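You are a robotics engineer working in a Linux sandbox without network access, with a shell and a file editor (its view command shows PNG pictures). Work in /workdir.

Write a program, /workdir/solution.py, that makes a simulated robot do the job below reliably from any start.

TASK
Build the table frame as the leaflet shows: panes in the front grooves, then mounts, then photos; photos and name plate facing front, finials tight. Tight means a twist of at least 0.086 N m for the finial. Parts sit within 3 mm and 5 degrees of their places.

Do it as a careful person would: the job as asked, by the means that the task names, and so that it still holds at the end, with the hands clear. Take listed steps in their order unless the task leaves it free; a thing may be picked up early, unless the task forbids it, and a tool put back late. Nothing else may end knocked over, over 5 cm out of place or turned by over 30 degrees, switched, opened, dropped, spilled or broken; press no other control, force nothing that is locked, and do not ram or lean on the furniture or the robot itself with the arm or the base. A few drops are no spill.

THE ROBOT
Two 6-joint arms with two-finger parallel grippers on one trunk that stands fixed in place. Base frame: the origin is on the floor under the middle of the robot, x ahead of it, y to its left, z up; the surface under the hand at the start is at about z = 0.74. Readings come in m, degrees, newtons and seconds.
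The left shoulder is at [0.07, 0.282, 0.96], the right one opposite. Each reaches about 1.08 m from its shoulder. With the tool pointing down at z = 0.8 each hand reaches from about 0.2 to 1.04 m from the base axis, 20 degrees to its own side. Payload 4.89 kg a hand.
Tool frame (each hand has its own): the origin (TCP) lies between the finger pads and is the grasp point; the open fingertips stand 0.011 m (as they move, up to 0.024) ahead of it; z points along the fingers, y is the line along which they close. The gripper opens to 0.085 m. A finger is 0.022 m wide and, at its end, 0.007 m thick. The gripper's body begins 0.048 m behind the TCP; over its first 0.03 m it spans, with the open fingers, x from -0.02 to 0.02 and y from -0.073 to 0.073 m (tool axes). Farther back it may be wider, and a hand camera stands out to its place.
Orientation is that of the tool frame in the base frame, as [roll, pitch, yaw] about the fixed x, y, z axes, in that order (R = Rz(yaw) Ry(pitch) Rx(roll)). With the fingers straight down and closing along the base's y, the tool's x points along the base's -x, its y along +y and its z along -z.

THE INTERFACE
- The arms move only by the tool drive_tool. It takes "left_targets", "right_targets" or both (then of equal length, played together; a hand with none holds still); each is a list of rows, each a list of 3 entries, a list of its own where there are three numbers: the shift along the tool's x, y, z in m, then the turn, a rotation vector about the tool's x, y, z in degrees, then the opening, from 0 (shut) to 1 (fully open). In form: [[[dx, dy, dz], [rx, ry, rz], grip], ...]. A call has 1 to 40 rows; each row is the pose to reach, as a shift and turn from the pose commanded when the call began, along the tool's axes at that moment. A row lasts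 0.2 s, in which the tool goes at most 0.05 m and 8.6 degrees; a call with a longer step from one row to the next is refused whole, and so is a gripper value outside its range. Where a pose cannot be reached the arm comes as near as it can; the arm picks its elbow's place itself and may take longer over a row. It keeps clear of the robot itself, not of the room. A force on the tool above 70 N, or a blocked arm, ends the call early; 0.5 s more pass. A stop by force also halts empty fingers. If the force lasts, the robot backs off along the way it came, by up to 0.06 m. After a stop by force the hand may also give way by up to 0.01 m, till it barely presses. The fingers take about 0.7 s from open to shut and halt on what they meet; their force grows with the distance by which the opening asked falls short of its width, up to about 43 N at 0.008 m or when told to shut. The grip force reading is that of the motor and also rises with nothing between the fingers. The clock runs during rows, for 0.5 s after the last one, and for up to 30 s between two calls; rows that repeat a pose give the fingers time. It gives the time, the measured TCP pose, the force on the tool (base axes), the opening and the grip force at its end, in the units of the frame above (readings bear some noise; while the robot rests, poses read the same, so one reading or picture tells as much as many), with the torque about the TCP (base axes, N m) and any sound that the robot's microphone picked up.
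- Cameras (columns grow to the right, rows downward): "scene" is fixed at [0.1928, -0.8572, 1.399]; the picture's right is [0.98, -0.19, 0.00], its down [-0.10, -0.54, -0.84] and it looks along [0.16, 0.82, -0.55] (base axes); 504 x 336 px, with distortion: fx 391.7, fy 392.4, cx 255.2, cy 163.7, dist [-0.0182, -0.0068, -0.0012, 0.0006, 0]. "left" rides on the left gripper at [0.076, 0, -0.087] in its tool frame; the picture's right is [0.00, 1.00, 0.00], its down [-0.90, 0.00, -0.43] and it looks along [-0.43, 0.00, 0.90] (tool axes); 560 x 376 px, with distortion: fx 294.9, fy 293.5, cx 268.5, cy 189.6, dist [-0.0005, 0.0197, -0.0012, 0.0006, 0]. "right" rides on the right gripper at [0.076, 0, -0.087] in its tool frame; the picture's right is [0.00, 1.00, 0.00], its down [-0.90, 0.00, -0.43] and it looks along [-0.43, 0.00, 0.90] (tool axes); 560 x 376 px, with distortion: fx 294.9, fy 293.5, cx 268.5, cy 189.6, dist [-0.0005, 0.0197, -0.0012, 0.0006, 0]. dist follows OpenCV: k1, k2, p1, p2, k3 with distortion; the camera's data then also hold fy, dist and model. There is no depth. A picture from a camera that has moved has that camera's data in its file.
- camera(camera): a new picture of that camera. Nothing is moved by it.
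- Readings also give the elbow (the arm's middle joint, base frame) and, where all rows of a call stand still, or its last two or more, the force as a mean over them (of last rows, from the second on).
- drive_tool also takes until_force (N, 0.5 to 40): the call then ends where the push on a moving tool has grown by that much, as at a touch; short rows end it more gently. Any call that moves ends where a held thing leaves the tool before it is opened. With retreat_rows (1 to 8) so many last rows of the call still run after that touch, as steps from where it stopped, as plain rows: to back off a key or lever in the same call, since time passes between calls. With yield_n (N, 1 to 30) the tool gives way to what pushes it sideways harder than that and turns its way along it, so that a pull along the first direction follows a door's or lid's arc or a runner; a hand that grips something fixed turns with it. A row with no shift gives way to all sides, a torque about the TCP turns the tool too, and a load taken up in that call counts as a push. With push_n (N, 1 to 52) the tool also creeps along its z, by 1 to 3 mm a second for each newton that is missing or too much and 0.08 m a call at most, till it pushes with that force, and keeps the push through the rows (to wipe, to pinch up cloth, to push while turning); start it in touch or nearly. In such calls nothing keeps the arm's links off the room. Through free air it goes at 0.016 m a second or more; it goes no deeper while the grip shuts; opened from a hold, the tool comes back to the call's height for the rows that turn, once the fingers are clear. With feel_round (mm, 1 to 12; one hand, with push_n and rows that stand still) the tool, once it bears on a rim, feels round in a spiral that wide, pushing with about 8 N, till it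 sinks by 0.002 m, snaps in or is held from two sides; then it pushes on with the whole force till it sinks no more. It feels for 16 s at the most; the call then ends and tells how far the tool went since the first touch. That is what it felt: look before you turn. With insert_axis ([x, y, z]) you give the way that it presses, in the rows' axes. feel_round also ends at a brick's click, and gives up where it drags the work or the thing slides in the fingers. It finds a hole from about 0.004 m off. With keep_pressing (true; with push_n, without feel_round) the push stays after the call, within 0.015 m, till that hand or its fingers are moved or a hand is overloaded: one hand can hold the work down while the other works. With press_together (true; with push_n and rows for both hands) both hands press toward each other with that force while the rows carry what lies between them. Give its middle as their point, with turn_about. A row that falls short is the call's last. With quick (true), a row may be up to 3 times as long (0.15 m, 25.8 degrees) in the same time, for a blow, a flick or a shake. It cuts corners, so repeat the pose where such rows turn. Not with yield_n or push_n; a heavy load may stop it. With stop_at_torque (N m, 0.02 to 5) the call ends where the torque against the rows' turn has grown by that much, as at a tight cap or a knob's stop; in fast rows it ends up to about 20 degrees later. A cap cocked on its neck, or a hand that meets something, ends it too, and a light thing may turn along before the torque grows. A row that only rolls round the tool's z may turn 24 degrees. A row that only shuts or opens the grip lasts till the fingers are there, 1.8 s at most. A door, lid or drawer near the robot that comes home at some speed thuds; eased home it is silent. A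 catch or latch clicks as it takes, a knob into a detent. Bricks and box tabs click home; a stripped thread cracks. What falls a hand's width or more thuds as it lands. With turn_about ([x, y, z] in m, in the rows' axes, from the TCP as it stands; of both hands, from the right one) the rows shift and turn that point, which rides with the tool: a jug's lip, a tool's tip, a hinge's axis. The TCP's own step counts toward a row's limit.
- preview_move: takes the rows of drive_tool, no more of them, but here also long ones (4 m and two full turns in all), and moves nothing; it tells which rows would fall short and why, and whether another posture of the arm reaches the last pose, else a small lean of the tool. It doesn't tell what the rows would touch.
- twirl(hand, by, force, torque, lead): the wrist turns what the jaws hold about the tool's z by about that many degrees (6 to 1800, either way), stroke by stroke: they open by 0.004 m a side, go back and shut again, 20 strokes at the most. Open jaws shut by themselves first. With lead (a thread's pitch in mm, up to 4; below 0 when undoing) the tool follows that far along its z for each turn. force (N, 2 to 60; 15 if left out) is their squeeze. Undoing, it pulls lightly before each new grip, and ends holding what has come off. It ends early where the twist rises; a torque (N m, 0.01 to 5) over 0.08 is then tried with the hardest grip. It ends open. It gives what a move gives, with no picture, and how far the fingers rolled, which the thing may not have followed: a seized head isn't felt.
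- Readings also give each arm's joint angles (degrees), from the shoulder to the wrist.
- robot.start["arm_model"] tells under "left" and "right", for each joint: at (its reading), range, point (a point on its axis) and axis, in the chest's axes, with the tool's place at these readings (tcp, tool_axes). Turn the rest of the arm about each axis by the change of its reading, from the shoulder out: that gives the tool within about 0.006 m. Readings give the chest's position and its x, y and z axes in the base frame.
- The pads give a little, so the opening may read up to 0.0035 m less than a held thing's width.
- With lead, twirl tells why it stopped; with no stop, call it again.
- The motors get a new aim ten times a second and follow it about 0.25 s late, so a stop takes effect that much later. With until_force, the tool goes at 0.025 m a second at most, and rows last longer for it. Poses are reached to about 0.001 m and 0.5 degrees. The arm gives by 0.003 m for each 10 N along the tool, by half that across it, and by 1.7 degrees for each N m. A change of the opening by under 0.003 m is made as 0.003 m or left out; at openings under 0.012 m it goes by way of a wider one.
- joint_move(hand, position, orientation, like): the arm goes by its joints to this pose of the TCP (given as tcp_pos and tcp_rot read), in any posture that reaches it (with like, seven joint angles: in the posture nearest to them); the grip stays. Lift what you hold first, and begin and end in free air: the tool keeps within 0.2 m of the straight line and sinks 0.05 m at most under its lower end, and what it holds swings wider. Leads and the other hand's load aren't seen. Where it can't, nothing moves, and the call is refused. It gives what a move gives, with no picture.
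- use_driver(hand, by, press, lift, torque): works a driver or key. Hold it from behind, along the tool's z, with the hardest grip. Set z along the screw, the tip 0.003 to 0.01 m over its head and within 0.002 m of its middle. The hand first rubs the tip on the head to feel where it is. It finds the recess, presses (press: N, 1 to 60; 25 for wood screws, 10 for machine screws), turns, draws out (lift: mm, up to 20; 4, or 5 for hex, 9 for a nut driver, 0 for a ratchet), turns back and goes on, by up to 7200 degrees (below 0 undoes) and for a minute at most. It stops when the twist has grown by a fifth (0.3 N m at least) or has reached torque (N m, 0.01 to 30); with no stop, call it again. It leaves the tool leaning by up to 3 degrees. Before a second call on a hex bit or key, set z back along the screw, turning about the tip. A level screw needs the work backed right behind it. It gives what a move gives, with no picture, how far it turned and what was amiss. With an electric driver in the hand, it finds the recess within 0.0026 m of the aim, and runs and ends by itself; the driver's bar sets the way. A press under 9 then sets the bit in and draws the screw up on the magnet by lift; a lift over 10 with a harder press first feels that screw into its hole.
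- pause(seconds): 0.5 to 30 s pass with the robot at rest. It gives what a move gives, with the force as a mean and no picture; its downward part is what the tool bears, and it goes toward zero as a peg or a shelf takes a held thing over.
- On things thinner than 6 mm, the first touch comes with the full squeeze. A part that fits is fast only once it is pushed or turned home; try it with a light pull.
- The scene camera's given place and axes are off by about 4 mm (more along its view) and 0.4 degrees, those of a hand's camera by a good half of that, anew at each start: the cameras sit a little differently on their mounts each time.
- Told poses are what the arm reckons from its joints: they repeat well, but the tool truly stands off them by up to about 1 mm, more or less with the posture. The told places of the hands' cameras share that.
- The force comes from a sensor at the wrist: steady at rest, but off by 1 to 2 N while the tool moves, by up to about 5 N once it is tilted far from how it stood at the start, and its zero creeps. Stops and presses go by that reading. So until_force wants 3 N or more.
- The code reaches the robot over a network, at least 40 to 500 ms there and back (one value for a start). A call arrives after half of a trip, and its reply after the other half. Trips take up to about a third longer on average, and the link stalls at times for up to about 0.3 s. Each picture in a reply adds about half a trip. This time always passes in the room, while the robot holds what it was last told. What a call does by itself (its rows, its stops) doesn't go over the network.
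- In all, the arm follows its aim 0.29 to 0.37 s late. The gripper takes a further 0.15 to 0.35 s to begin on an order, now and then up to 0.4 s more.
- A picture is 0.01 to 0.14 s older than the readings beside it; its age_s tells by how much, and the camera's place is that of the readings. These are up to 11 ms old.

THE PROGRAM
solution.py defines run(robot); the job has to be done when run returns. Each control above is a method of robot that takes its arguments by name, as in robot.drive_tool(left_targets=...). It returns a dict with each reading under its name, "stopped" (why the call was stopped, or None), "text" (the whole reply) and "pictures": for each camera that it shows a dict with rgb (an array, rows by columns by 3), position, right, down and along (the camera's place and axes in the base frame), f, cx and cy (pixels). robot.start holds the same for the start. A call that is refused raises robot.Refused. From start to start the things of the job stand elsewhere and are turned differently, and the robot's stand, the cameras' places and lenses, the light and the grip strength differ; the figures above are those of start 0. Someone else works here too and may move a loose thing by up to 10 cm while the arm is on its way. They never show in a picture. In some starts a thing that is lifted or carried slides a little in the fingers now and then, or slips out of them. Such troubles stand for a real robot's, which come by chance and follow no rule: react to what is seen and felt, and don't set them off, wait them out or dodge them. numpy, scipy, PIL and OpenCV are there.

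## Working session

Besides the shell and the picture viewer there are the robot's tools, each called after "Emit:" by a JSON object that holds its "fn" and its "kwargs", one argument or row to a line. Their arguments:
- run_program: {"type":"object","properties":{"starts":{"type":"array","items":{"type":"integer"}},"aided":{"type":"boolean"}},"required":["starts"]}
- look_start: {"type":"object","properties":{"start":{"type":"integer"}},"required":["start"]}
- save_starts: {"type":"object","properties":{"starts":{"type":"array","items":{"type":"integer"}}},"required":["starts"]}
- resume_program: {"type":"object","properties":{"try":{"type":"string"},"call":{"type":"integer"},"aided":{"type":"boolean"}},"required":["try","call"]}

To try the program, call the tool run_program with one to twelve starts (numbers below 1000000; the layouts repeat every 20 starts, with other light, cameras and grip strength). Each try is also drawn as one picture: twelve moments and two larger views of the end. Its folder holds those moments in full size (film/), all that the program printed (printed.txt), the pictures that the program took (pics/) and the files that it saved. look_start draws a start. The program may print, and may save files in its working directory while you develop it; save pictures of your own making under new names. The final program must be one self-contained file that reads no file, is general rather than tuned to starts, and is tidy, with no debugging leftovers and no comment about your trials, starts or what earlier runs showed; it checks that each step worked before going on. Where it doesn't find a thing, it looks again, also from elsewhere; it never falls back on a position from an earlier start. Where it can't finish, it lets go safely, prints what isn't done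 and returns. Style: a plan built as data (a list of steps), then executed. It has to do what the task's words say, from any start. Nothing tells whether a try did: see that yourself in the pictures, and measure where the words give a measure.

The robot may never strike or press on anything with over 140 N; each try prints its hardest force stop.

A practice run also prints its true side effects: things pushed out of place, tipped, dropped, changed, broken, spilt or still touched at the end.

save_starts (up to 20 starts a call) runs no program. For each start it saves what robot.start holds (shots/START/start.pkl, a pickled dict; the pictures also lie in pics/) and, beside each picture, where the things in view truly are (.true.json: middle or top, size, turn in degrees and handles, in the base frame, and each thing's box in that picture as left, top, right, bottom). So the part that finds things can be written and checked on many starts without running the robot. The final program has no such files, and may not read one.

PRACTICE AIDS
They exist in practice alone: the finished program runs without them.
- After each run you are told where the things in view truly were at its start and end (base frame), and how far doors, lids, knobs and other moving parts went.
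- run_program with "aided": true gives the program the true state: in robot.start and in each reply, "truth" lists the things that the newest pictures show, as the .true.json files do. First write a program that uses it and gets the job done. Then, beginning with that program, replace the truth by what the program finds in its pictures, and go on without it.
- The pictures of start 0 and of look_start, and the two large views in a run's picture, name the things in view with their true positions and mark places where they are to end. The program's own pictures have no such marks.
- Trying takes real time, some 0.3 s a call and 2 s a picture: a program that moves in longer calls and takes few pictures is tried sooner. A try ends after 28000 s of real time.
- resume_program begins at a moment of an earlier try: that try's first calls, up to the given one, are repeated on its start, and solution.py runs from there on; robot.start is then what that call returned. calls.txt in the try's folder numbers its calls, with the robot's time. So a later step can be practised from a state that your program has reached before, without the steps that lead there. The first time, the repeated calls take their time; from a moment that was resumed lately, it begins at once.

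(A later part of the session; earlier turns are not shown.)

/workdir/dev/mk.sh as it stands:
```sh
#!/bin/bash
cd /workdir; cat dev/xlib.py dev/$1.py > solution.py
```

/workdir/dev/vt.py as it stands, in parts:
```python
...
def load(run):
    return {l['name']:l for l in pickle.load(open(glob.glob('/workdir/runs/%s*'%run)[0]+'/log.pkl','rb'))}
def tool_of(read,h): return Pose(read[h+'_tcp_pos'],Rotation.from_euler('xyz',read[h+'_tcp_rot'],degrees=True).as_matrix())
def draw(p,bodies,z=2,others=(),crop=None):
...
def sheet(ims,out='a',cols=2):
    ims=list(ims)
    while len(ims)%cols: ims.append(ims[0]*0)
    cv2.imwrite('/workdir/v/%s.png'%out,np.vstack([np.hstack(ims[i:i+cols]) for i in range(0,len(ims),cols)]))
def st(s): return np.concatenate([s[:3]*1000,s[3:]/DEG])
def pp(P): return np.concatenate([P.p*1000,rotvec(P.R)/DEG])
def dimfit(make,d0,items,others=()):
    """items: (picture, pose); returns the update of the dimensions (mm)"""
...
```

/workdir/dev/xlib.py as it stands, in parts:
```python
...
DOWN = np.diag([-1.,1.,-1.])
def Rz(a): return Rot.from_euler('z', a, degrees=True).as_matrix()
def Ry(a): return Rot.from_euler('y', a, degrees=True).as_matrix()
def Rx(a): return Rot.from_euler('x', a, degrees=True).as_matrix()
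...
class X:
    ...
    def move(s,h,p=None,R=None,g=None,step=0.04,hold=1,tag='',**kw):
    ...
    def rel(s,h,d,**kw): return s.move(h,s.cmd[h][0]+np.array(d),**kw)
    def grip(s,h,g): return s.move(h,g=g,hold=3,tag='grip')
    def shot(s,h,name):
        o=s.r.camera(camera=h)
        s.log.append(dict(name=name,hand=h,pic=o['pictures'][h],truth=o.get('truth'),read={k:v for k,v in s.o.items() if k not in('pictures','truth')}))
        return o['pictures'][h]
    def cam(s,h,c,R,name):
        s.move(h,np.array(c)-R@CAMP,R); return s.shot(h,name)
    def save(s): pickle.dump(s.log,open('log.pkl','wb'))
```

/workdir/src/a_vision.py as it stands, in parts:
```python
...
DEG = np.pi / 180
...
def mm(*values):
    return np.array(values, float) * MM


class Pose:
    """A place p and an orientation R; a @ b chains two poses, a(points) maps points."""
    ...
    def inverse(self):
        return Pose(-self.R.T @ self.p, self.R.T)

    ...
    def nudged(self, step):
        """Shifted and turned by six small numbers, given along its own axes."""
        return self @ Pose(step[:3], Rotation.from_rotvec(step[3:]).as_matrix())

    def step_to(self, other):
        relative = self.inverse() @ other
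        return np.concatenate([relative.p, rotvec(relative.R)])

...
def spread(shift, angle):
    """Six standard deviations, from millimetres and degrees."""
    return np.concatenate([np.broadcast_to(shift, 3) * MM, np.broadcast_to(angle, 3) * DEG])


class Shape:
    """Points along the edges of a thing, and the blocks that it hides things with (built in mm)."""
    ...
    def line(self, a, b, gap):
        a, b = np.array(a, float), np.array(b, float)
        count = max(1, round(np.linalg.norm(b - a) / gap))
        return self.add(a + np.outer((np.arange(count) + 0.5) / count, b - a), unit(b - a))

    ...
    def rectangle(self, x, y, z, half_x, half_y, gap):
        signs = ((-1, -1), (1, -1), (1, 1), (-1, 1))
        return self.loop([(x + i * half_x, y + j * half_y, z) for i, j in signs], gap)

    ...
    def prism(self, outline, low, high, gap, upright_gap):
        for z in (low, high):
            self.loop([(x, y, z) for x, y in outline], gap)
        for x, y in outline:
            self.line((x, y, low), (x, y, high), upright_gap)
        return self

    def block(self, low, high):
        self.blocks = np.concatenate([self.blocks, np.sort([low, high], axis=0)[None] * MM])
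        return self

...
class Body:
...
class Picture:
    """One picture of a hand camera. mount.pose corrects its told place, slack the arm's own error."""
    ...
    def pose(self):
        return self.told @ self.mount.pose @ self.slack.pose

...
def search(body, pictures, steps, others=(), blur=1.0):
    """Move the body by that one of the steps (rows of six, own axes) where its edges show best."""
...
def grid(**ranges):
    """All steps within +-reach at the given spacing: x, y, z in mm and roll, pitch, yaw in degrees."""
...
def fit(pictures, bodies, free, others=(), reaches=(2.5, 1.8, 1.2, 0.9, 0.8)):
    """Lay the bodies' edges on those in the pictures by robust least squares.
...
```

View /workdir/v/a.png

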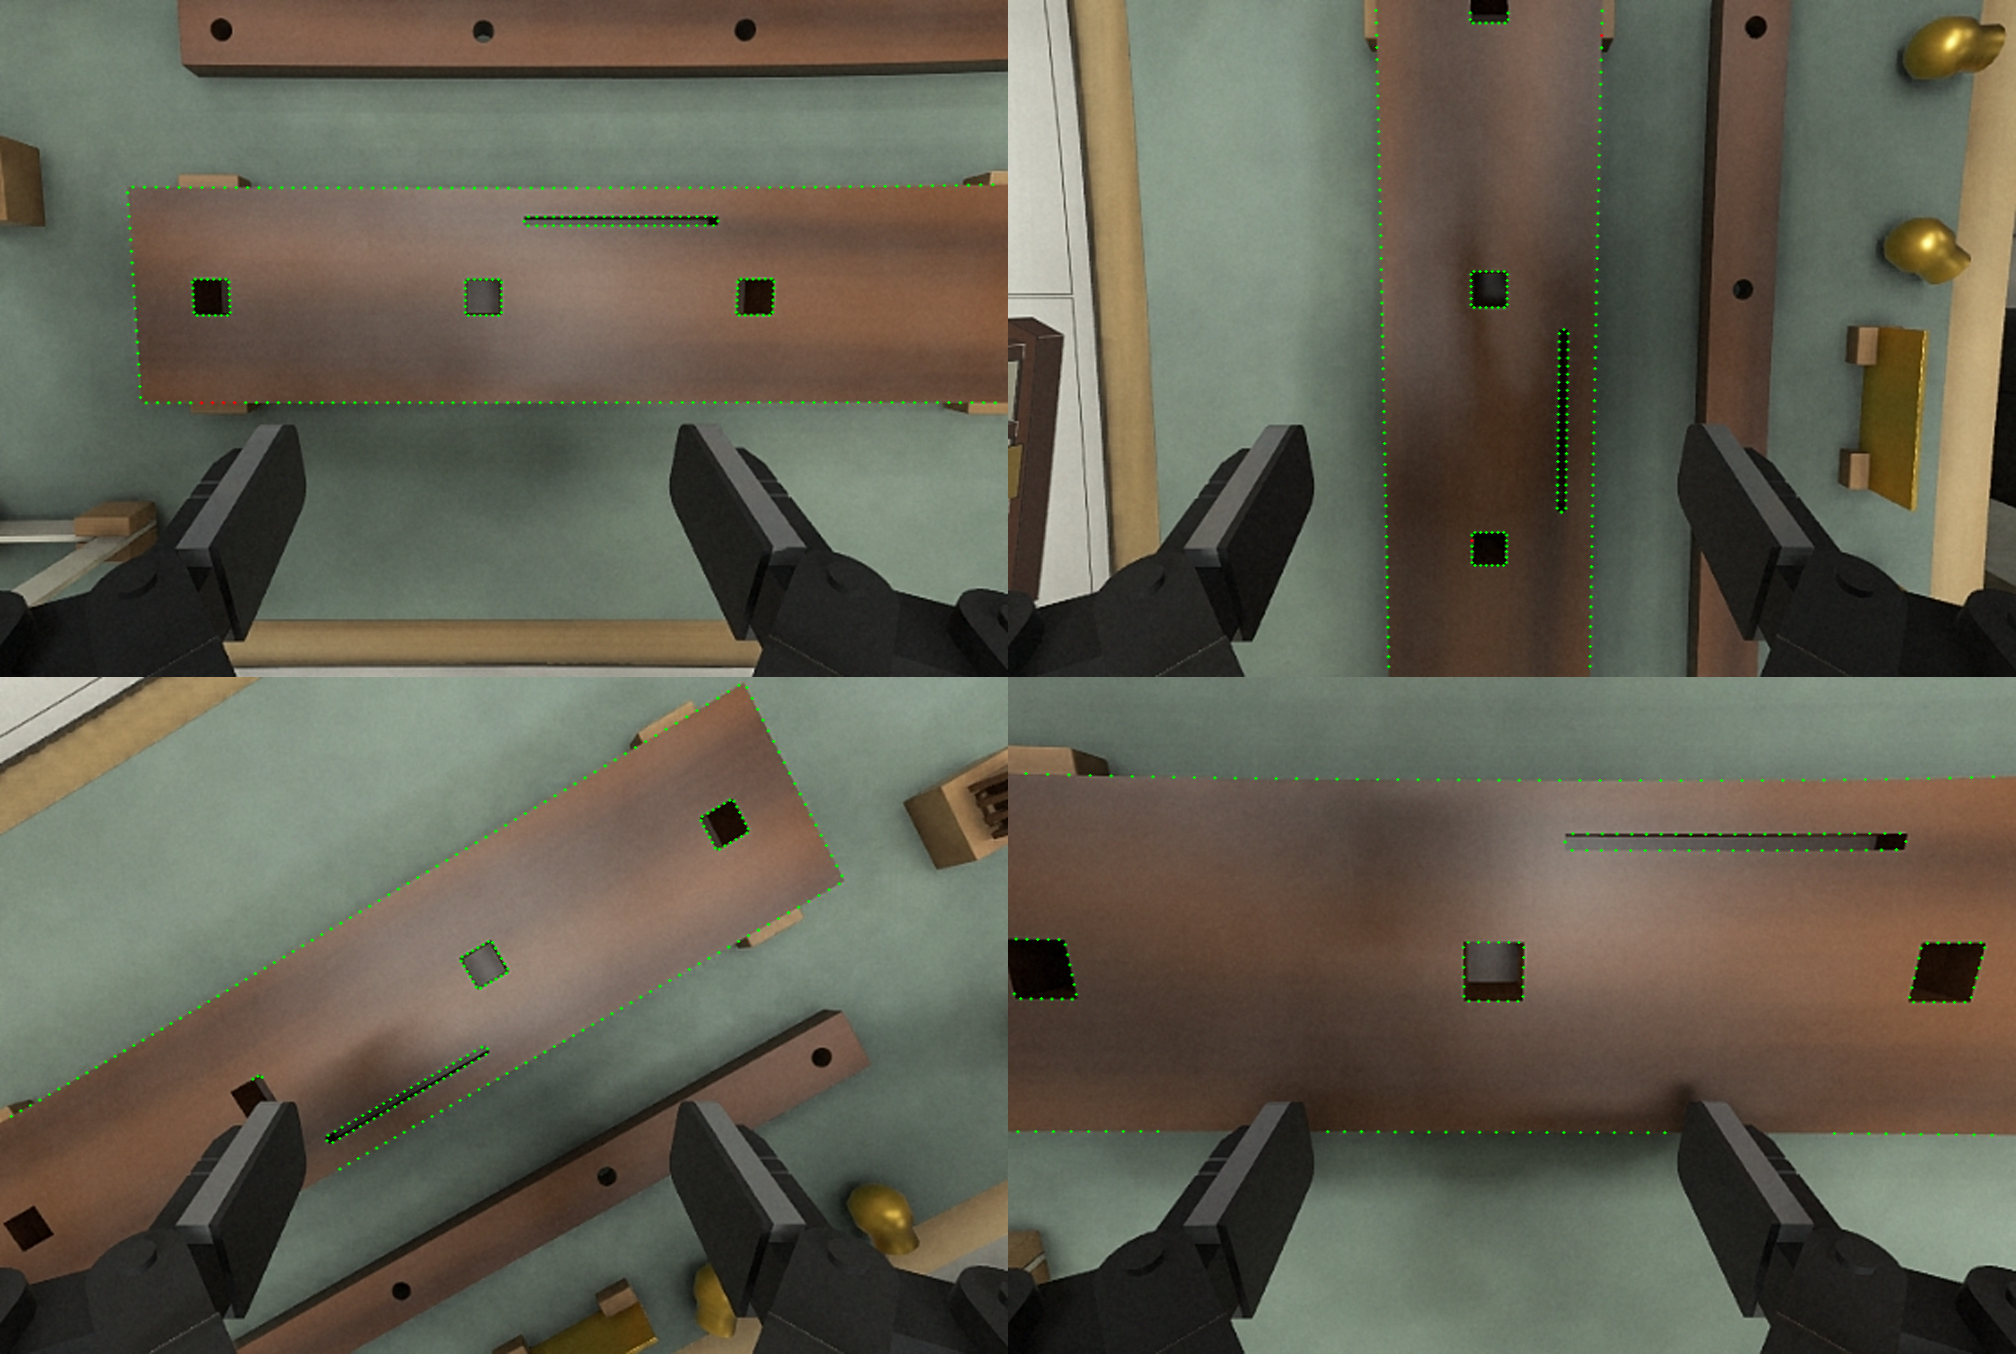

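```bash
cd /workdir/dev; cat > t2.py <<'EOF'
from vt import *
D=load('003'); mount=Body('m',None,Pose().nudged(np.r_[mm(-1.16,.07,2.25),np.array([.274,.251,-.134])*DEG]))
def pads(d):
    y,x,z0,z1,t,xf=d; s=Shape()
    for k in(-1,1):
        s.line((x,k*y,-24),(x,k*y,8),2).line((x,k*(y+t),-24),(x,k*(y+t),8),2).line((xf,k*y,-20),(xf,k*y,8),2)
        s.line((-7,k*y,z1),(7,k*y,z1),2.1).line((x,k*(y+1),z0),(x,k*(y+6),z0),1.1).line((-9,k*y,z0),(9,k*y,z0),2.1)
    return s
d=np.array([42.5,11,-26.5,11,7,-11])
items=[(Picture(D[k]['pic'],mount),tool_of(D[k]['read'],'right')) for k in('base0','base90','base150','base-90','mort','slot','fin')]
for i in range(4): d=dimfit(pads,d,items); print(d)
p,T=items[0]
print(pp(T.inverse()@p.told), (T.inverse()@p.told).R)
a=draw(p,[Body('',pads(d),T)],5,crop=(60,220,220,376)); b=draw(p,[Body('',pads(d),T)],5,crop=(340,220,500,376))
sheet([np.clip(x*2.0,0,255).astype(np.uint8) for x in (a,b)])
def post(d):
    hx,hy,g,gp,gd,L=d; s=Shape()
    side=[(-hx,hy)]
    for c in(-gp,0,gp): side+=[(c-g,hy),(c-g,gd),(c+g,gd),(c+g,hy)]
    side+=[(hx,hy)]
    out=side+[(-x,-y) for x,y in side]
    s.prism(out,130-L,130,1.7,6.1).block((-hx,-gd,130-L),(hx,gd,130))
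    for a,b in((-hx,-gp-g),(-gp+g,-g),(g,gp-g),(gp+g,hx)): s.block((a,-hy,130-L),(b,hy,130))
    s.block((-3,-3,130),(3,3,150))
    return s
P={k:Picture(D[k]['pic'],mount) for k in('dpost','dpost2','epost','pregrasp','epost0')}
d=np.array([11.3,10,2.1,6.7,5,130])
B=Body('post',post(d),Pose([.417,-.3,.768]))
for it in range(4):
    free={B:spread(2,.5)}
    for p in P.values(): p.slack.pose=Pose(); free[p.slack]=spread(.4,.06)
    print(fit(list(P.values()),[B],free)[B],pp(B.pose))
    d=dimfit(post,d,[(p,B.pose) for p in P.values()]); print(d); B.shape=post(d)
for k,p in P.items(): print(k,pp(p.slack.pose))
sheet([draw(P['dpost2'],[B],5,crop=(190,0,350,200)),draw(P['pregrasp'],[B],4,crop=(170,126,370,376))],'b')
EOF
time python3 t2.py
```

```text
[ 41.257  12.968 -28.191   8.635   6.58   -8.372]
[ 40.15   14.684 -29.709   6.443   6.249  -5.961]
[ 39.184  16.172 -31.042   4.453   5.989  -3.886]
[ 38.296  17.525 -32.256   2.561   5.784  -2.045]
[ 75.379   0.577 -86.675 -20.074 -20.008  88.444] [[-0.001 -0.902 -0.431]
 [ 1.    -0.001  0.   ]
 [-0.001 -0.431  0.902]]
0.7742923312717014 [ 417.933 -299.273  765.956    0.011   -0.156   -0.028]
[ 11.299   9.942   2.049   6.673   4.998 129.733]
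0.8628641629623155 [ 418.018 -299.362  765.982   -0.06    -0.194   -0.079]
[ 11.291   9.945   2.013   6.666   4.996 128.886]
0.8773179428845708 [ 417.923 -299.347  766.075   -0.051   -0.166   -0.058]
[ 11.285   9.939   1.99    6.661   4.989 128.466]
0.8873110323701442 [ 417.831 -299.284  766.126   -0.027   -0.14    -0.044]
[ 11.285   9.931   1.977   6.655   4.979 128.12 ]
dpost [ 0.19  -0.509  0.12  -0.02   0.016  0.023]
dpost2 [ 0.327 -0.043  0.215  0.028  0.014  0.002]
epost [ 0.064 -0.208 -0.283  0.029  0.02   0.006]
pregrasp [-0.825 -0.552 -0.613  0.057 -0.053 -0.009]
epost0 [ 0.176 -0.122 -0.11   0.016  0.019  0.   ]
real	0m1.261s
user	0m1.319s
sys	0m0.175s
```

View /workdir/v/a.png

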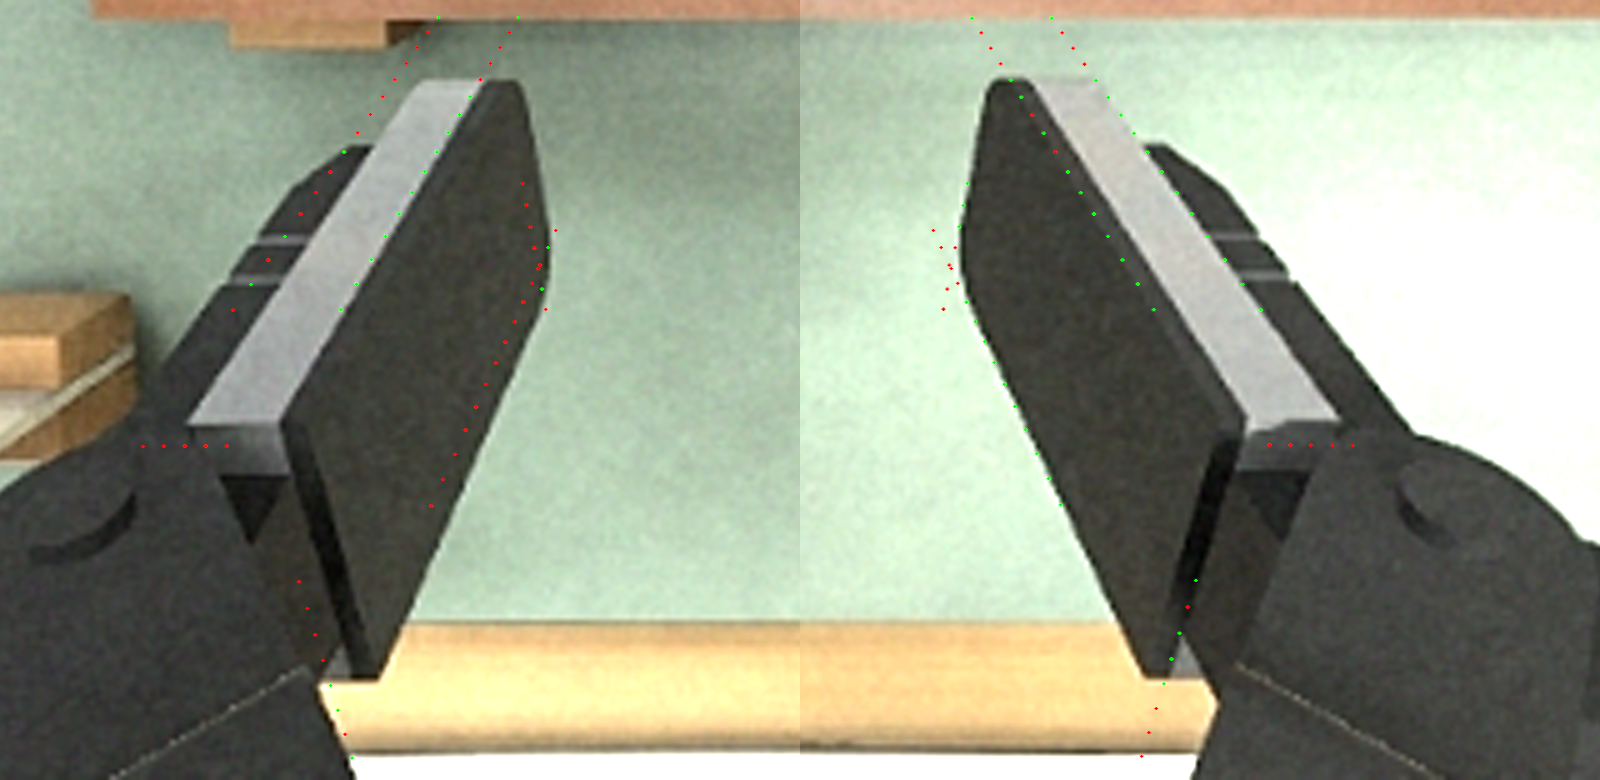

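View /workdir/v/b.png

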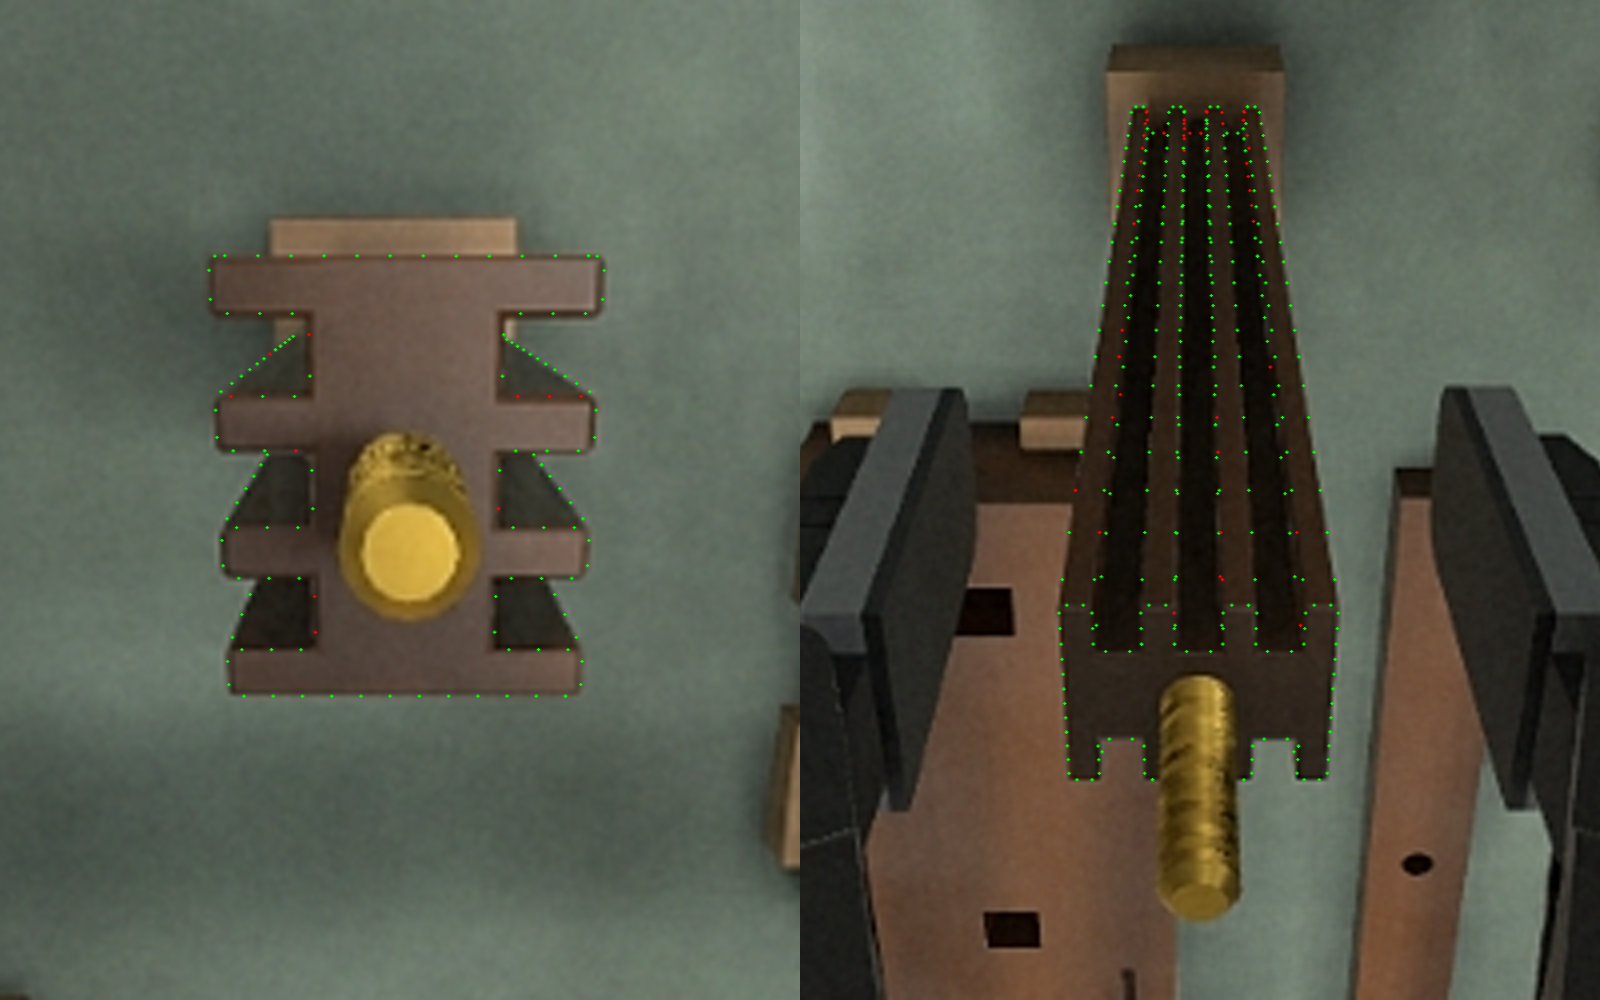

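```bash
cd /workdir/dev; cat > t3.py <<'EOF'
from vt import *
def pads(d):
    y=42.6; t0,t1,z0,z1,xf=d; x=11; s=Shape()
    for k in(-1,1):
        s.line((x,k*(y+t0),-24),(x,k*(y+t0),7),2).line((x,k*(y+t1),-24),(x,k*(y+t1),7),2).line((xf,k*y,-24),(xf,k*y,6),2)
        s.line((-7,k*y,z1),(7,k*y,z1),2).line((x,k*(y+2.5),z0),(x,k*(y+6.5),z0),1)
    return s
d=np.array([1.2,7.5,-26.5,11,-11])
items=[]
for s in range(20):
    S=pickle.load(open(f'/workdir/shots/{s}/start.pkl','rb'))
    for h in('left','right'):
        m=Body('m',None,Pose()); items.append((Picture(S['pictures'][h],m),tool_of(S,h)))
print(np.mean([pp(T.inverse()@p.told) for p,T in items],0),np.std([pp(T.inverse()@p.told) for p,T in items],0))
for it in range(4):
    M=[]
    for p,T in items:
        p.mount.pose=Pose(); B=Body('',pads(d),T)
        search(B,[p],grid(x=(4,.5),y=(4,.5),z=(4,1)))
        p.mount.pose=(B.pose.inverse()@p.told).inverse()@(T.inverse()@p.told); p.mount.pose=p.mount.pose.inverse(); B.pose=T
        sh=fit([p],[B],{p.mount:spread(3,.2)})[B]; M.append(np.r_[pp(p.mount.pose),sh])
    M=np.array(M); print(np.median(M,0),M.mean(0),M.std(0))
    d=dimfit(pads,d,items); print(d)
print(M)
sheet([np.clip(draw(p,[Body('',pads(d),T)],2.5,crop=(80,210,480,376))*1.5,0,255).astype(np.uint8) for p,T in items[:6]])
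EOF
time python3 t3.py
```

```text
[ 75.774  -0.007 -86.137 -20.    -19.989  88.389] [0.478 0.403 0.38  0.055 0.064 0.054]
[-0.077  0.552 -1.159 -0.057  0.014  0.009  0.722] [-0.05   0.662 -0.915 -0.055  0.016 -0.005  0.676] [1.385 1.599 2.172 0.047 0.065 0.116 0.094]
[  1.282   7.477 -26.522  11.093 -11.109]
[ 0.002  0.68  -0.958 -0.028  0.036 -0.009  0.733] [-0.121  0.76  -0.795 -0.026  0.037 -0.011  0.701] [1.357 1.61  2.159 0.054 0.076 0.11  0.077]
[  1.313   7.45  -26.533  11.137 -11.148]
[ 0.022  0.696 -0.976 -0.003  0.048 -0.004  0.731] [-0.115  0.776 -0.78  -0.004  0.035 -0.009  0.702] [1.364 1.58  2.188 0.053 0.077 0.107 0.077]
[  1.324   7.415 -26.535  11.139 -11.141]
[-0.075  0.761 -1.007  0.001  0.048 -0.005  0.725] [-0.128  0.787 -0.773  0.003  0.037 -0.008  0.7  ] [1.368 1.579 2.205 0.054 0.071 0.107 0.078]
[  1.336   7.37  -26.533  11.128 -11.126]
[[ 1.108  2.759 -3.172  0.031  0.051 -0.052  0.584]
 [-1.498  0.746 -0.891  0.076  0.142  0.103  0.794]
 [ 0.793  0.197 -1.537  0.048  0.054  0.012  0.774]
 [ 1.71   0.778  2.517 -0.001  0.18   0.12   0.721]
 [-0.746 -2.107 -1.217  0.004  0.094  0.099  0.501]
 [-1.863 -0.359  1.656  0.014 -0.015  0.112  0.723]
 [-0.092  2.748 -3.298 -0.025 -0.084 -0.051  0.486]
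 [ 0.316  2.468 -1.087 -0.108 -0.019 -0.068  0.759]
 [ 1.488 -0.782 -1.917  0.1    0.105  0.133  0.72 ]
 [-1.255 -1.303 -1.165 -0.066  0.019 -0.05   0.743]
 [-0.294  1.236 -0.069  0.046  0.001 -0.074  0.738]
 [ 0.912 -1.469 -5.766 -0.036  0.053 -0.025  0.553]
 [-0.91   2.232 -2.156 -0.044 -0.008 -0.157  0.754]
 [-1.867  1.894  1.889  0.026 -0.025 -0.127  0.697]
 [-1.074 -0.199 -2.28   0.079  0.114  0.125  0.732]
 [-0.712 -0.06   0.961 -0.071  0.115  0.213  0.748]
 [-2.38   0.144 -1.485 -0.063  0.056 -0.034  0.713]
 [ 0.503  1.436  0.188 -0.052  0.073  0.125  0.741]
 [-4.598 -0.122 -2.722  0.038  0.105  0.077  0.736]
 [ 2.234  1.652  5.768 -0.037 -0.013  0.036  0.551]
 [ 2.365 -0.466 -2.979  0.03   0.004  0.054  0.756]
 [ 1.125 -0.687  0.712 -0.022  0.019 -0.16   0.721]
 [ 0.608  0.777  1.103  0.07   0.103  0.004  0.719]
 [-0.8    0.818 -4.452 -0.006  0.019 -0.013  0.727]
 [ 0.391 -0.087 -2.447  0.037  0.045 -0.012  0.758]
 [ 1.265  0.918 -0.926 -0.062 -0.055 -0.157  0.71 ]
 [-0.455  2.907 -0.203  0.036  0.027 -0.112  0.726]
 [ 0.959  2.772  0.044 -0.012  0.006 -0.015  0.719]
 [-2.126  0.369 -3.237  0.088  0.111  0.109  0.746]
 [-0.924  2.279  1.504  0.004  0.058  0.001  0.731]
 [ 0.098  4.641 -2.229 -0.02  -0.164 -0.165  0.741]
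 [-0.257  1.127  1.139  0.077 -0.073 -0.309  0.72 ]
 [-0.542 -0.171  1.146 -0.029  0.041  0.02   0.697]
 [ 0.895  0.806 -2.16   0.02   0.032 -0.124  0.735]
 [ 0.347  5.047  0.106  0.041  0.125  0.075  0.768]
 [ 1.665 -0.414  1.058  0.093  0.05   0.06   0.695]
 [-0.868  0.569 -4.397 -0.019 -0.114 -0.124  0.609]
 [-0.058  0.97   1.501 -0.12   0.08   0.054  0.714]
 [ 0.2   -1.467  0.768 -0.038  0.077  0.049  0.507]
 [-0.773 -1.115 -1.175 -0.008  0.095 -0.066  0.736]]
real	0m12.451s
user	0m11.300s
sys	0m1.283s
```

View /workdir/v/a.png

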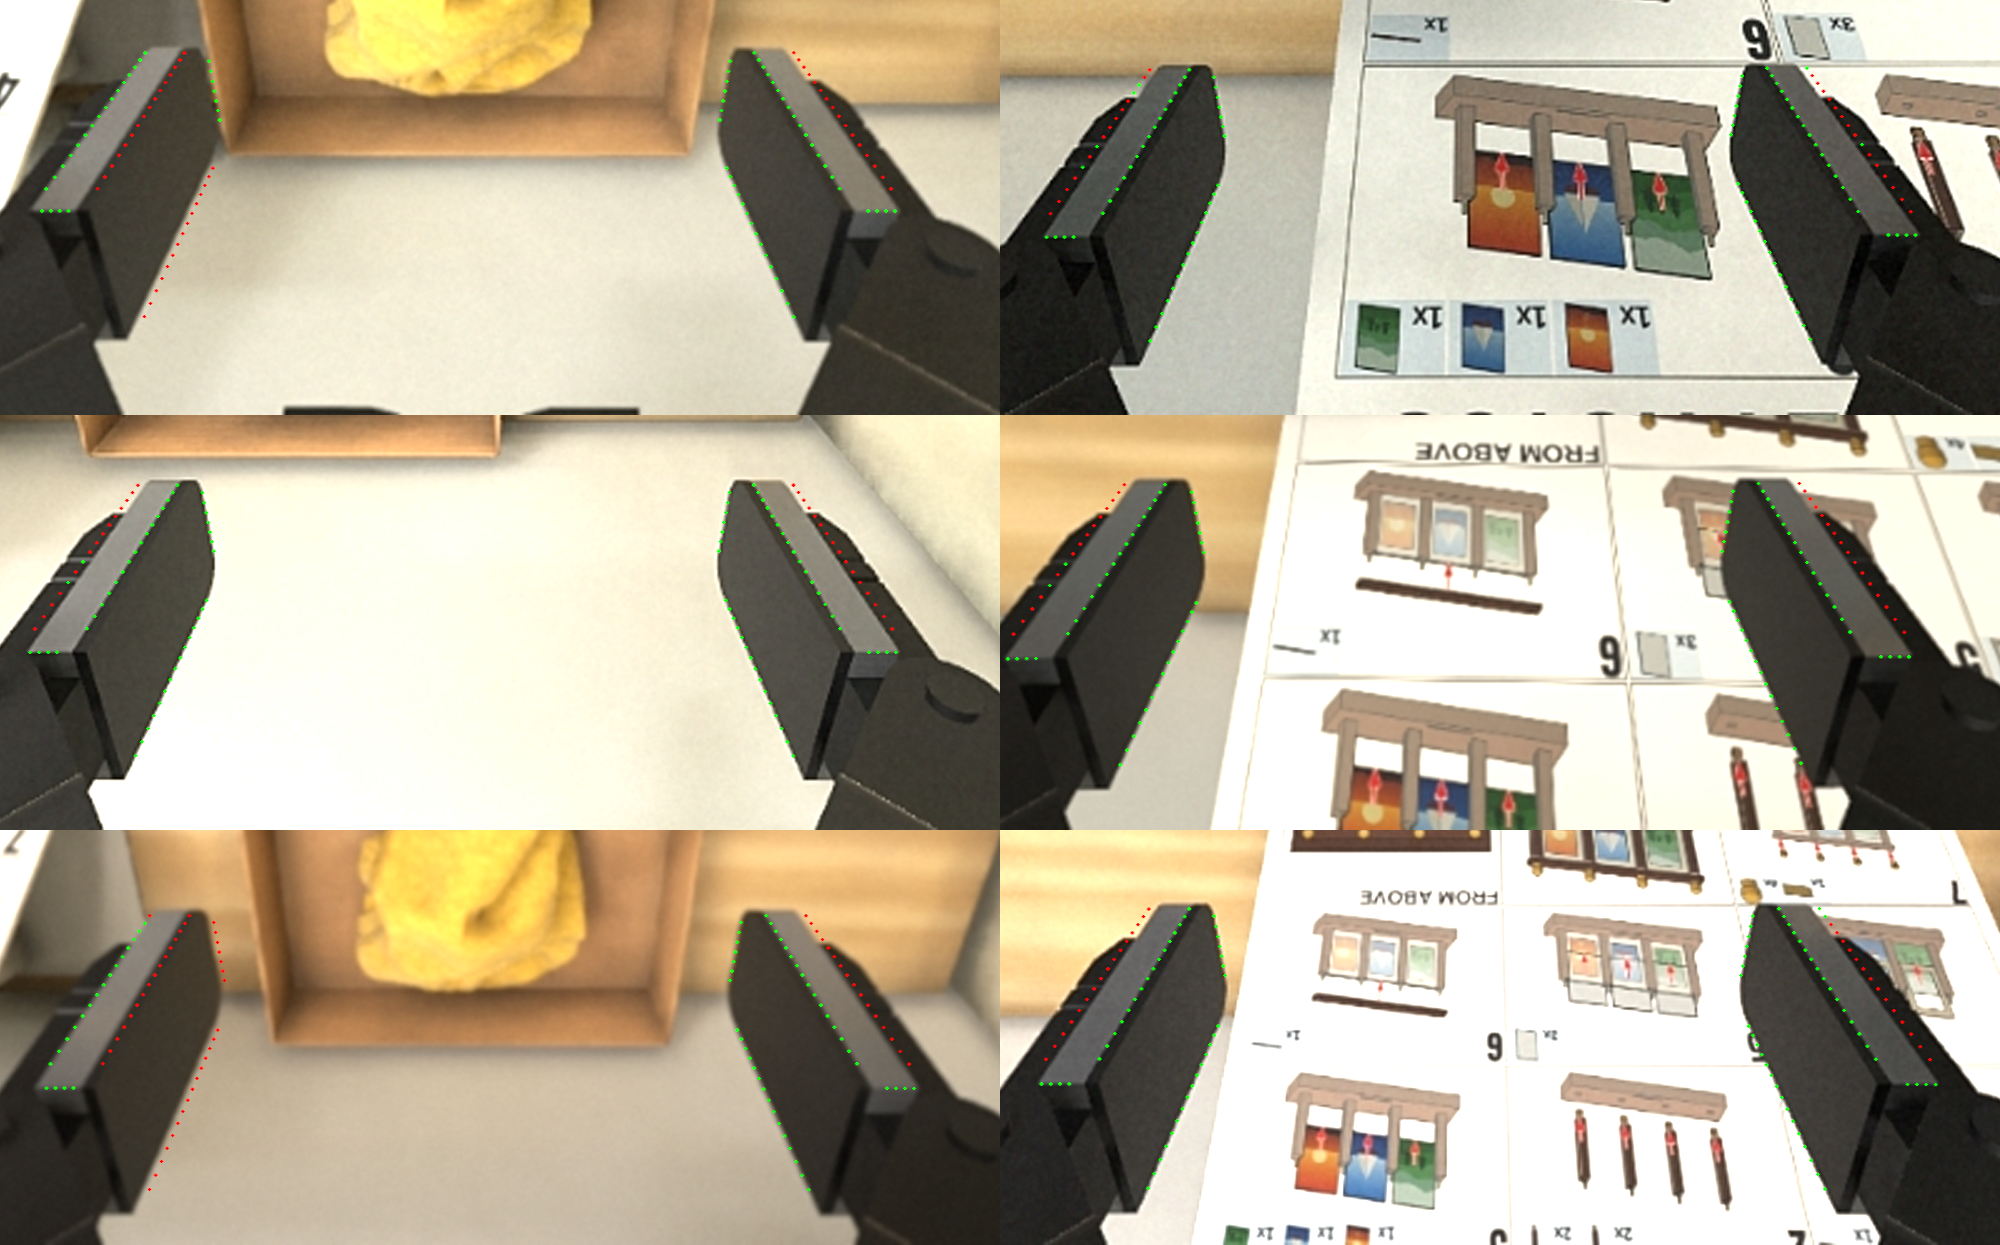

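```bash
cd /workdir/dev; sed -i 's/d=np.array(\[1.2,7.5,-26.5,11,-11\])/d=np.array([1.3,6.5,-26.5,11.1,-11.1])/; s/^print(M)/print(M[:6])/' t3.py; python3 t3.py; python3 -c "
from vt import *
D=load('003')
for k,v in D.items():
    p=Picture(v['pic'],Body('',None,Pose())); print(k,pp(tool_of(v['read'],v['hand']).inverse()@p.told),v['pic']['age_s'])
"
```

```text
[ 75.774  -0.007 -86.137 -20.    -19.989  88.389] [0.478 0.403 0.38  0.055 0.064 0.054]
[-0.157  0.716 -0.897  0.01   0.047  0.     0.967] [-0.132  0.814 -0.712  0.001  0.041 -0.014  0.96 ] [1.364 1.602 2.3   0.063 0.07  0.114 0.032]
[  1.353   6.437 -26.501  11.105 -11.075]
[-0.177  0.77  -0.894  0.037  0.057 -0.004  0.965] [-0.152  0.851 -0.718  0.023  0.05  -0.016  0.96 ] [1.357 1.599 2.301 0.075 0.075 0.114 0.031]
[  1.358   6.429 -26.504  11.113 -11.072]
[-0.177  0.779 -0.893  0.042  0.057 -0.003  0.965] [-0.153  0.858 -0.717  0.027  0.05  -0.016  0.96 ] [1.356 1.598 2.301 0.076 0.075 0.114 0.031]
[  1.358   6.426 -26.504  11.117 -11.073]
[-0.177  0.781 -0.891  0.043  0.057 -0.003  0.965] [-0.153  0.861 -0.716  0.028  0.05  -0.016  0.96 ] [1.355 1.598 2.301 0.076 0.075 0.114 0.031]
[  1.357   6.425 -26.505  11.119 -11.075]
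[[ 1.608  3.169 -2.265  0.105  0.    -0.062  0.917]
 [-1.558  0.784 -0.937  0.122  0.166  0.101  0.979]
 [ 0.769  0.206 -1.595  0.08   0.064  0.013  0.991]
 [ 1.651  0.813  2.479  0.043  0.204  0.116  0.97 ]
 [-0.336 -1.618 -0.289  0.109  0.095  0.087  0.947]
 [-1.783 -0.337  1.631  0.044 -0.049  0.13   0.98 ]]
dpost [ 75.451   0.319 -86.368 -19.986 -20.114  88.467] 0.028
dpost2 [ 75.8     0.319 -86.7   -19.925 -20.031  88.485] 0.042
epost0 [ 75.402   0.487 -86.299 -19.908 -20.006  88.395] 0.039
epost [ 75.451   0.619 -86.167 -19.969 -20.122  88.463] 0.034
base0 [ 75.379   0.577 -86.675 -20.074 -20.008  88.444] 0.038
base90 [ 75.16   -0.2   -86.587 -19.97  -19.948  88.499] 0.017
base150 [ 75.276  -0.586 -86.499 -20.054 -19.96   88.488] 0.03
base-90 [ 76.036   0.248 -86.03  -19.986 -19.967  88.424] 0.025
mort [ 75.455   0.709 -86.524 -19.948 -20.04   88.493] 0.033
slot [ 75.537   0.458 -86.409 -20.033 -19.985  88.51 ] 0.037
rail [ 75.505   0.065 -86.236 -19.619 -19.993  88.593] 0.022
fin [ 75.439   0.495 -86.835 -19.885 -19.974  88.486] 0.045
plate [ 75.663   0.539 -86.18  -20.14  -20.217  88.389] 0.04
pregrasp [ 75.05   -0.182 -86.194 -19.926 -19.968  88.437] 0.03
grasp [ 75.05   -0.282 -86.194 -19.958 -19.941  88.448] 0.038
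held [ 75.049  -0.182 -86.431 -19.957 -19.95   88.483] 0.044
side [ 75.74   -0.039 -85.67  -19.963 -19.999  88.406] 0.039
side2 [ 75.653  -0.138 -85.62  -19.969 -20.     88.405] 0.018
held2 [ 75.354   0.336 -86.47  -20.042 -20.05   88.357] 0.043
```

```bash
cd /workdir/dev; cat > t4.py <<'EOF'
from vt import *
D=load('003')
def fingers(w):
    s=Shape()
    for k in (-1,1): s.block((-13,k*(w/2-2),-30),(13,k*(w/2+18),14)); s.block((-22,k*20,-80),(22,k*80,-25))
    return s
def base(d):
    hx,hy,m,pitch,sx,sw,sl,h=d
    s=Shape().rectangle(0,0,0,hx,hy,4.1).block((-hx,-hy,-h),(hx,hy,0))
    for k in(-1.5,-.5,.5,1.5): s.rectangle(0,k*pitch,0,m,m,2.3)
    s.rectangle(sx,0,0,sw,sl,3.1)
    return s
def pads(d):
    y=42.6; t0,t1,z0,z1,xf=d; x=11; s=Shape()
    for k in(-1,1):
        s.line((x,k*(y+t0),-24),(x,k*(y+t0),7),2).line((x,k*(y+t1),-24),(x,k*(y+t1),7),2).line((xf,k*y,-24),(xf,k*y,6),2)
        s.line((-7,k*y,z1),(7,k*y,z1),2).line((x,k*(y+2.5),z0),(x,k*(y+6),z0),1)
    return s
N=Pose(mm(75.6,0,-86.55),Rotation.from_rotvec(np.array([-20,-20,88.4])*DEG).as_matrix())
for var in 'AB':
    mount=Body('m',None,Pose()); P={}
    for k,v in D.items():
        if k in('base0','base90','base150','base-90','mort','slot','epost','dpost','dpost2','epost0'):
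            T=tool_of(v['read'],'right'); p=P[k]=Picture(v['pic'],mount,[Body('f',fingers(85),T)])
            if var=='B': p.told.p=T.p+p.told.R@N.R.T@N.p
    d=np.array([39.55,178,6.65,100,-27.65,1.6,35.5,28])
    B=Body('base',base(d),Pose([0.462,-0.05,0.78]))
    for it in range(3):
        free={B:spread([5,5,5],[.001,.001,1]),mount:spread(3,.4)}
        for p in P.values(): p.slack.pose=Pose(); free[p.slack]=spread(.3,.05)
        sh=fit(list(P.values()),[B],free)[B]
    print(var,sh,pp(B.pose),pp(mount.pose))
    for k,p in P.items(): print(k,pp(p.slack.pose), p.told.R@p.slack.pose.p*1000)
    for k in('base0','base90','base-90','epost'):
        p=P[k]; p.screens=[]; p.slack.pose=Pose()
        F=Body('',pads([1.36,6.43,-26.5,11.12,-11.07]),p.told@N.inverse()); F0=F.pose
        search(F,[p],grid(x=(3,.5),y=(3,.5),z=(3,1)))
        print(fit([p],[F],{F:spread(3,.01)})[F],st(F0.step_to(F.pose)))
print(dimfit(base,d,[(p,B.pose) for p in P.values()]))
EOF
python3 t4.py
```

```text
A 0.9294591536287402 [462.031 -50.906 778.59    0.     -0.      0.09 ] [-0.892 -0.047  3.961  0.322  0.234 -0.198]
dpost [ 0.922 -0.399  0.108  0.046  0.064 -0.015] [-0.31   0.923 -0.268]
dpost2 [ 0.886 -0.058 -0.008  0.012  0.073  0.   ] [-0.052  0.886 -0.016]
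epost0 [ 0.583  0.313  0.344 -0.022  0.032  0.015] [ 0.433  0.581 -0.176]
epost [ 0.521  0.375 -0.051 -0.043  0.052  0.017] [0.319 0.519 0.208]
base0 [-0.56  -0.009  0.35   0.005 -0.071 -0.008] [ 0.023 -0.56  -0.349]
base90 [-0.334 -0.115  0.269  0.017 -0.03  -0.014] [ 0.334 -0.089 -0.279]
base150 [-0.095 -0.117 -0.014  0.017 -0.004  0.005] [0.15  0.023 0.003]
base-90 [-0.13   0.474  0.18  -0.058 -0.017  0.006] [-0.129 -0.49  -0.132]
mort [-0.662 -0.354 -0.555  0.021 -0.039 -0.001] [-0.491 -0.663  0.439]
slot [-1.129 -0.112 -0.619  0.005 -0.059 -0.004] [-0.275 -1.129  0.567]
0.9040562202190531 [-1.339  0.709  4.42   0.     0.    -0.   ]
0.8582163843615301 [-1.335  0.719  3.456  0.     0.    -0.   ]
0.8262262015507139 [-1.351  0.707  3.357  0.    -0.    -0.   ]
0.7922378408497778 [-1.348  0.711  3.28   0.     0.    -0.   ]
B 0.9294460743925111 [461.843 -51.363 779.487   0.     -0.      0.066] [-0.932  0.06   3.191  0.324  0.223 -0.174]
dpost [ 0.749 -0.288  0.152  0.032  0.046 -0.013] [-0.191  0.75  -0.261]
dpost2 [ 0.746 -0.206 -0.15   0.025  0.068 -0.003] [-0.248  0.747  0.048]
epost0 [ 0.578  0.316  0.373 -0.021  0.028  0.013] [ 0.448  0.577 -0.2  ]
epost [ 0.481  0.428 -0.018 -0.047  0.044  0.02 ] [0.381 0.48  0.2  ]
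base0 [-0.415  0.087  0.193 -0.003 -0.056 -0.007] [ 0.104 -0.416 -0.183]
base90 [-0.321 -0.227  0.284  0.028 -0.029 -0.015] [ 0.321 -0.199 -0.304]
base150 [-0.087  0.039  0.03   0.002 -0.002  0.004] [ 0.007  0.096 -0.026]
base-90 [-0.047  0.313  0.362 -0.042 -0.01   0.007] [-0.046 -0.348 -0.33 ]
mort [-0.564 -0.323 -0.61   0.019 -0.032 -0.001] [-0.476 -0.564  0.499]
slot [-1.121 -0.141 -0.614  0.007 -0.058 -0.005] [-0.301 -1.121  0.554]
0.9547188199799637 [-1.097  0.616  3.802  0.001  0.    -0.001]
0.9331736729062837 [-1.1    0.621  3.734  0.001 -0.    -0.001]
0.9303925612877155 [-1.112  0.614  3.736  0.001  0.    -0.001]
0.9366107809132543 [-1.113  0.615  3.788  0.001  0.    -0.001]
[ 39.563 178.008   6.658  99.979 -27.7     1.626  35.338  28.   ]
```

```bash
cd /workdir; cat > dev/e2.py <<'EOF'
def run(robot):
    x=X(robot); h='right'
    x.move('left',[0.45,0.40,1.08],DOWN)
    x.move(h,[0.462,-0.1,1.05],Rz(90)@DOWN)
    rng=np.random.default_rng(0)
    def res(tag):
        p,R=x.pose(h); c,Rc=x.cmd[h]
        print('RES',tag,c*1000,(p-c)*1000,Rot.from_matrix(R@Rc.T).as_rotvec(degrees=True))
    for i in range(14):
        x.move(h,np.array([0.462,-0.1,1.05-0.002*i])+np.r_[rng.uniform(-.0006,.0006,2),0],step=0.002); res('down'); x.shot(h,'d%d'%i)
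    for i in range(12):
        x.move(h,np.array([0.462,-0.1,1.024])+np.r_[rng.uniform(-.0012,.0012,2),0],step=0.002); res('flat'); x.shot(h,'f%d'%i)
    for i in range(8):
        x.move(h,np.array([0.462,-0.1,1.024-0.003*(i+1)]),step=0.001); res('straight')
    for i in range(3):
        x.o=robot.pause(seconds=2); res('pause')
    for i in range(8):
        x.move(h,R=Rx(0.15*(i+1))@Rz(90)@DOWN); res('rot')
    # pictures of parts
    x.move(h,[0.45,-0.3,1.05],Rz(90)@DOWN)
    x.move(h,[0.417,-0.422,0.96],Rz(90)@DOWN,g=0.4); x.shot(h,'photo_top')
    x.move(h,[0.417,-0.422,0.891]); x.shot(h,'photo_pre')
    x.grip(h,0); x.shot(h,'photo_grasp')
    x.rel(h,[0,0,0.03],step=0.01)
    x.rel(h,[0,0,0.16])
    x.move(h,[0.462,-0.1,1.055]); x.shot(h,'photo_held')
    x.move('left',[0.38,0.25,1.08],DOWN)
    for i,(az,tilt,c) in enumerate([(-40,30,[0.29,0.05,1.06]),(-25,40,[0.24,0.0,1.03]),(-40,45,[0.27,0.06,0.98])]):
        x.cam('left',c,Rz(az)@DOWN@Ry(-tilt),'view%d'%i); print(x.o['left_joint angles'],x.o['left_elbow'])
    x.save()
EOF
dev/mk.sh e2
```

```text
(no output)
```

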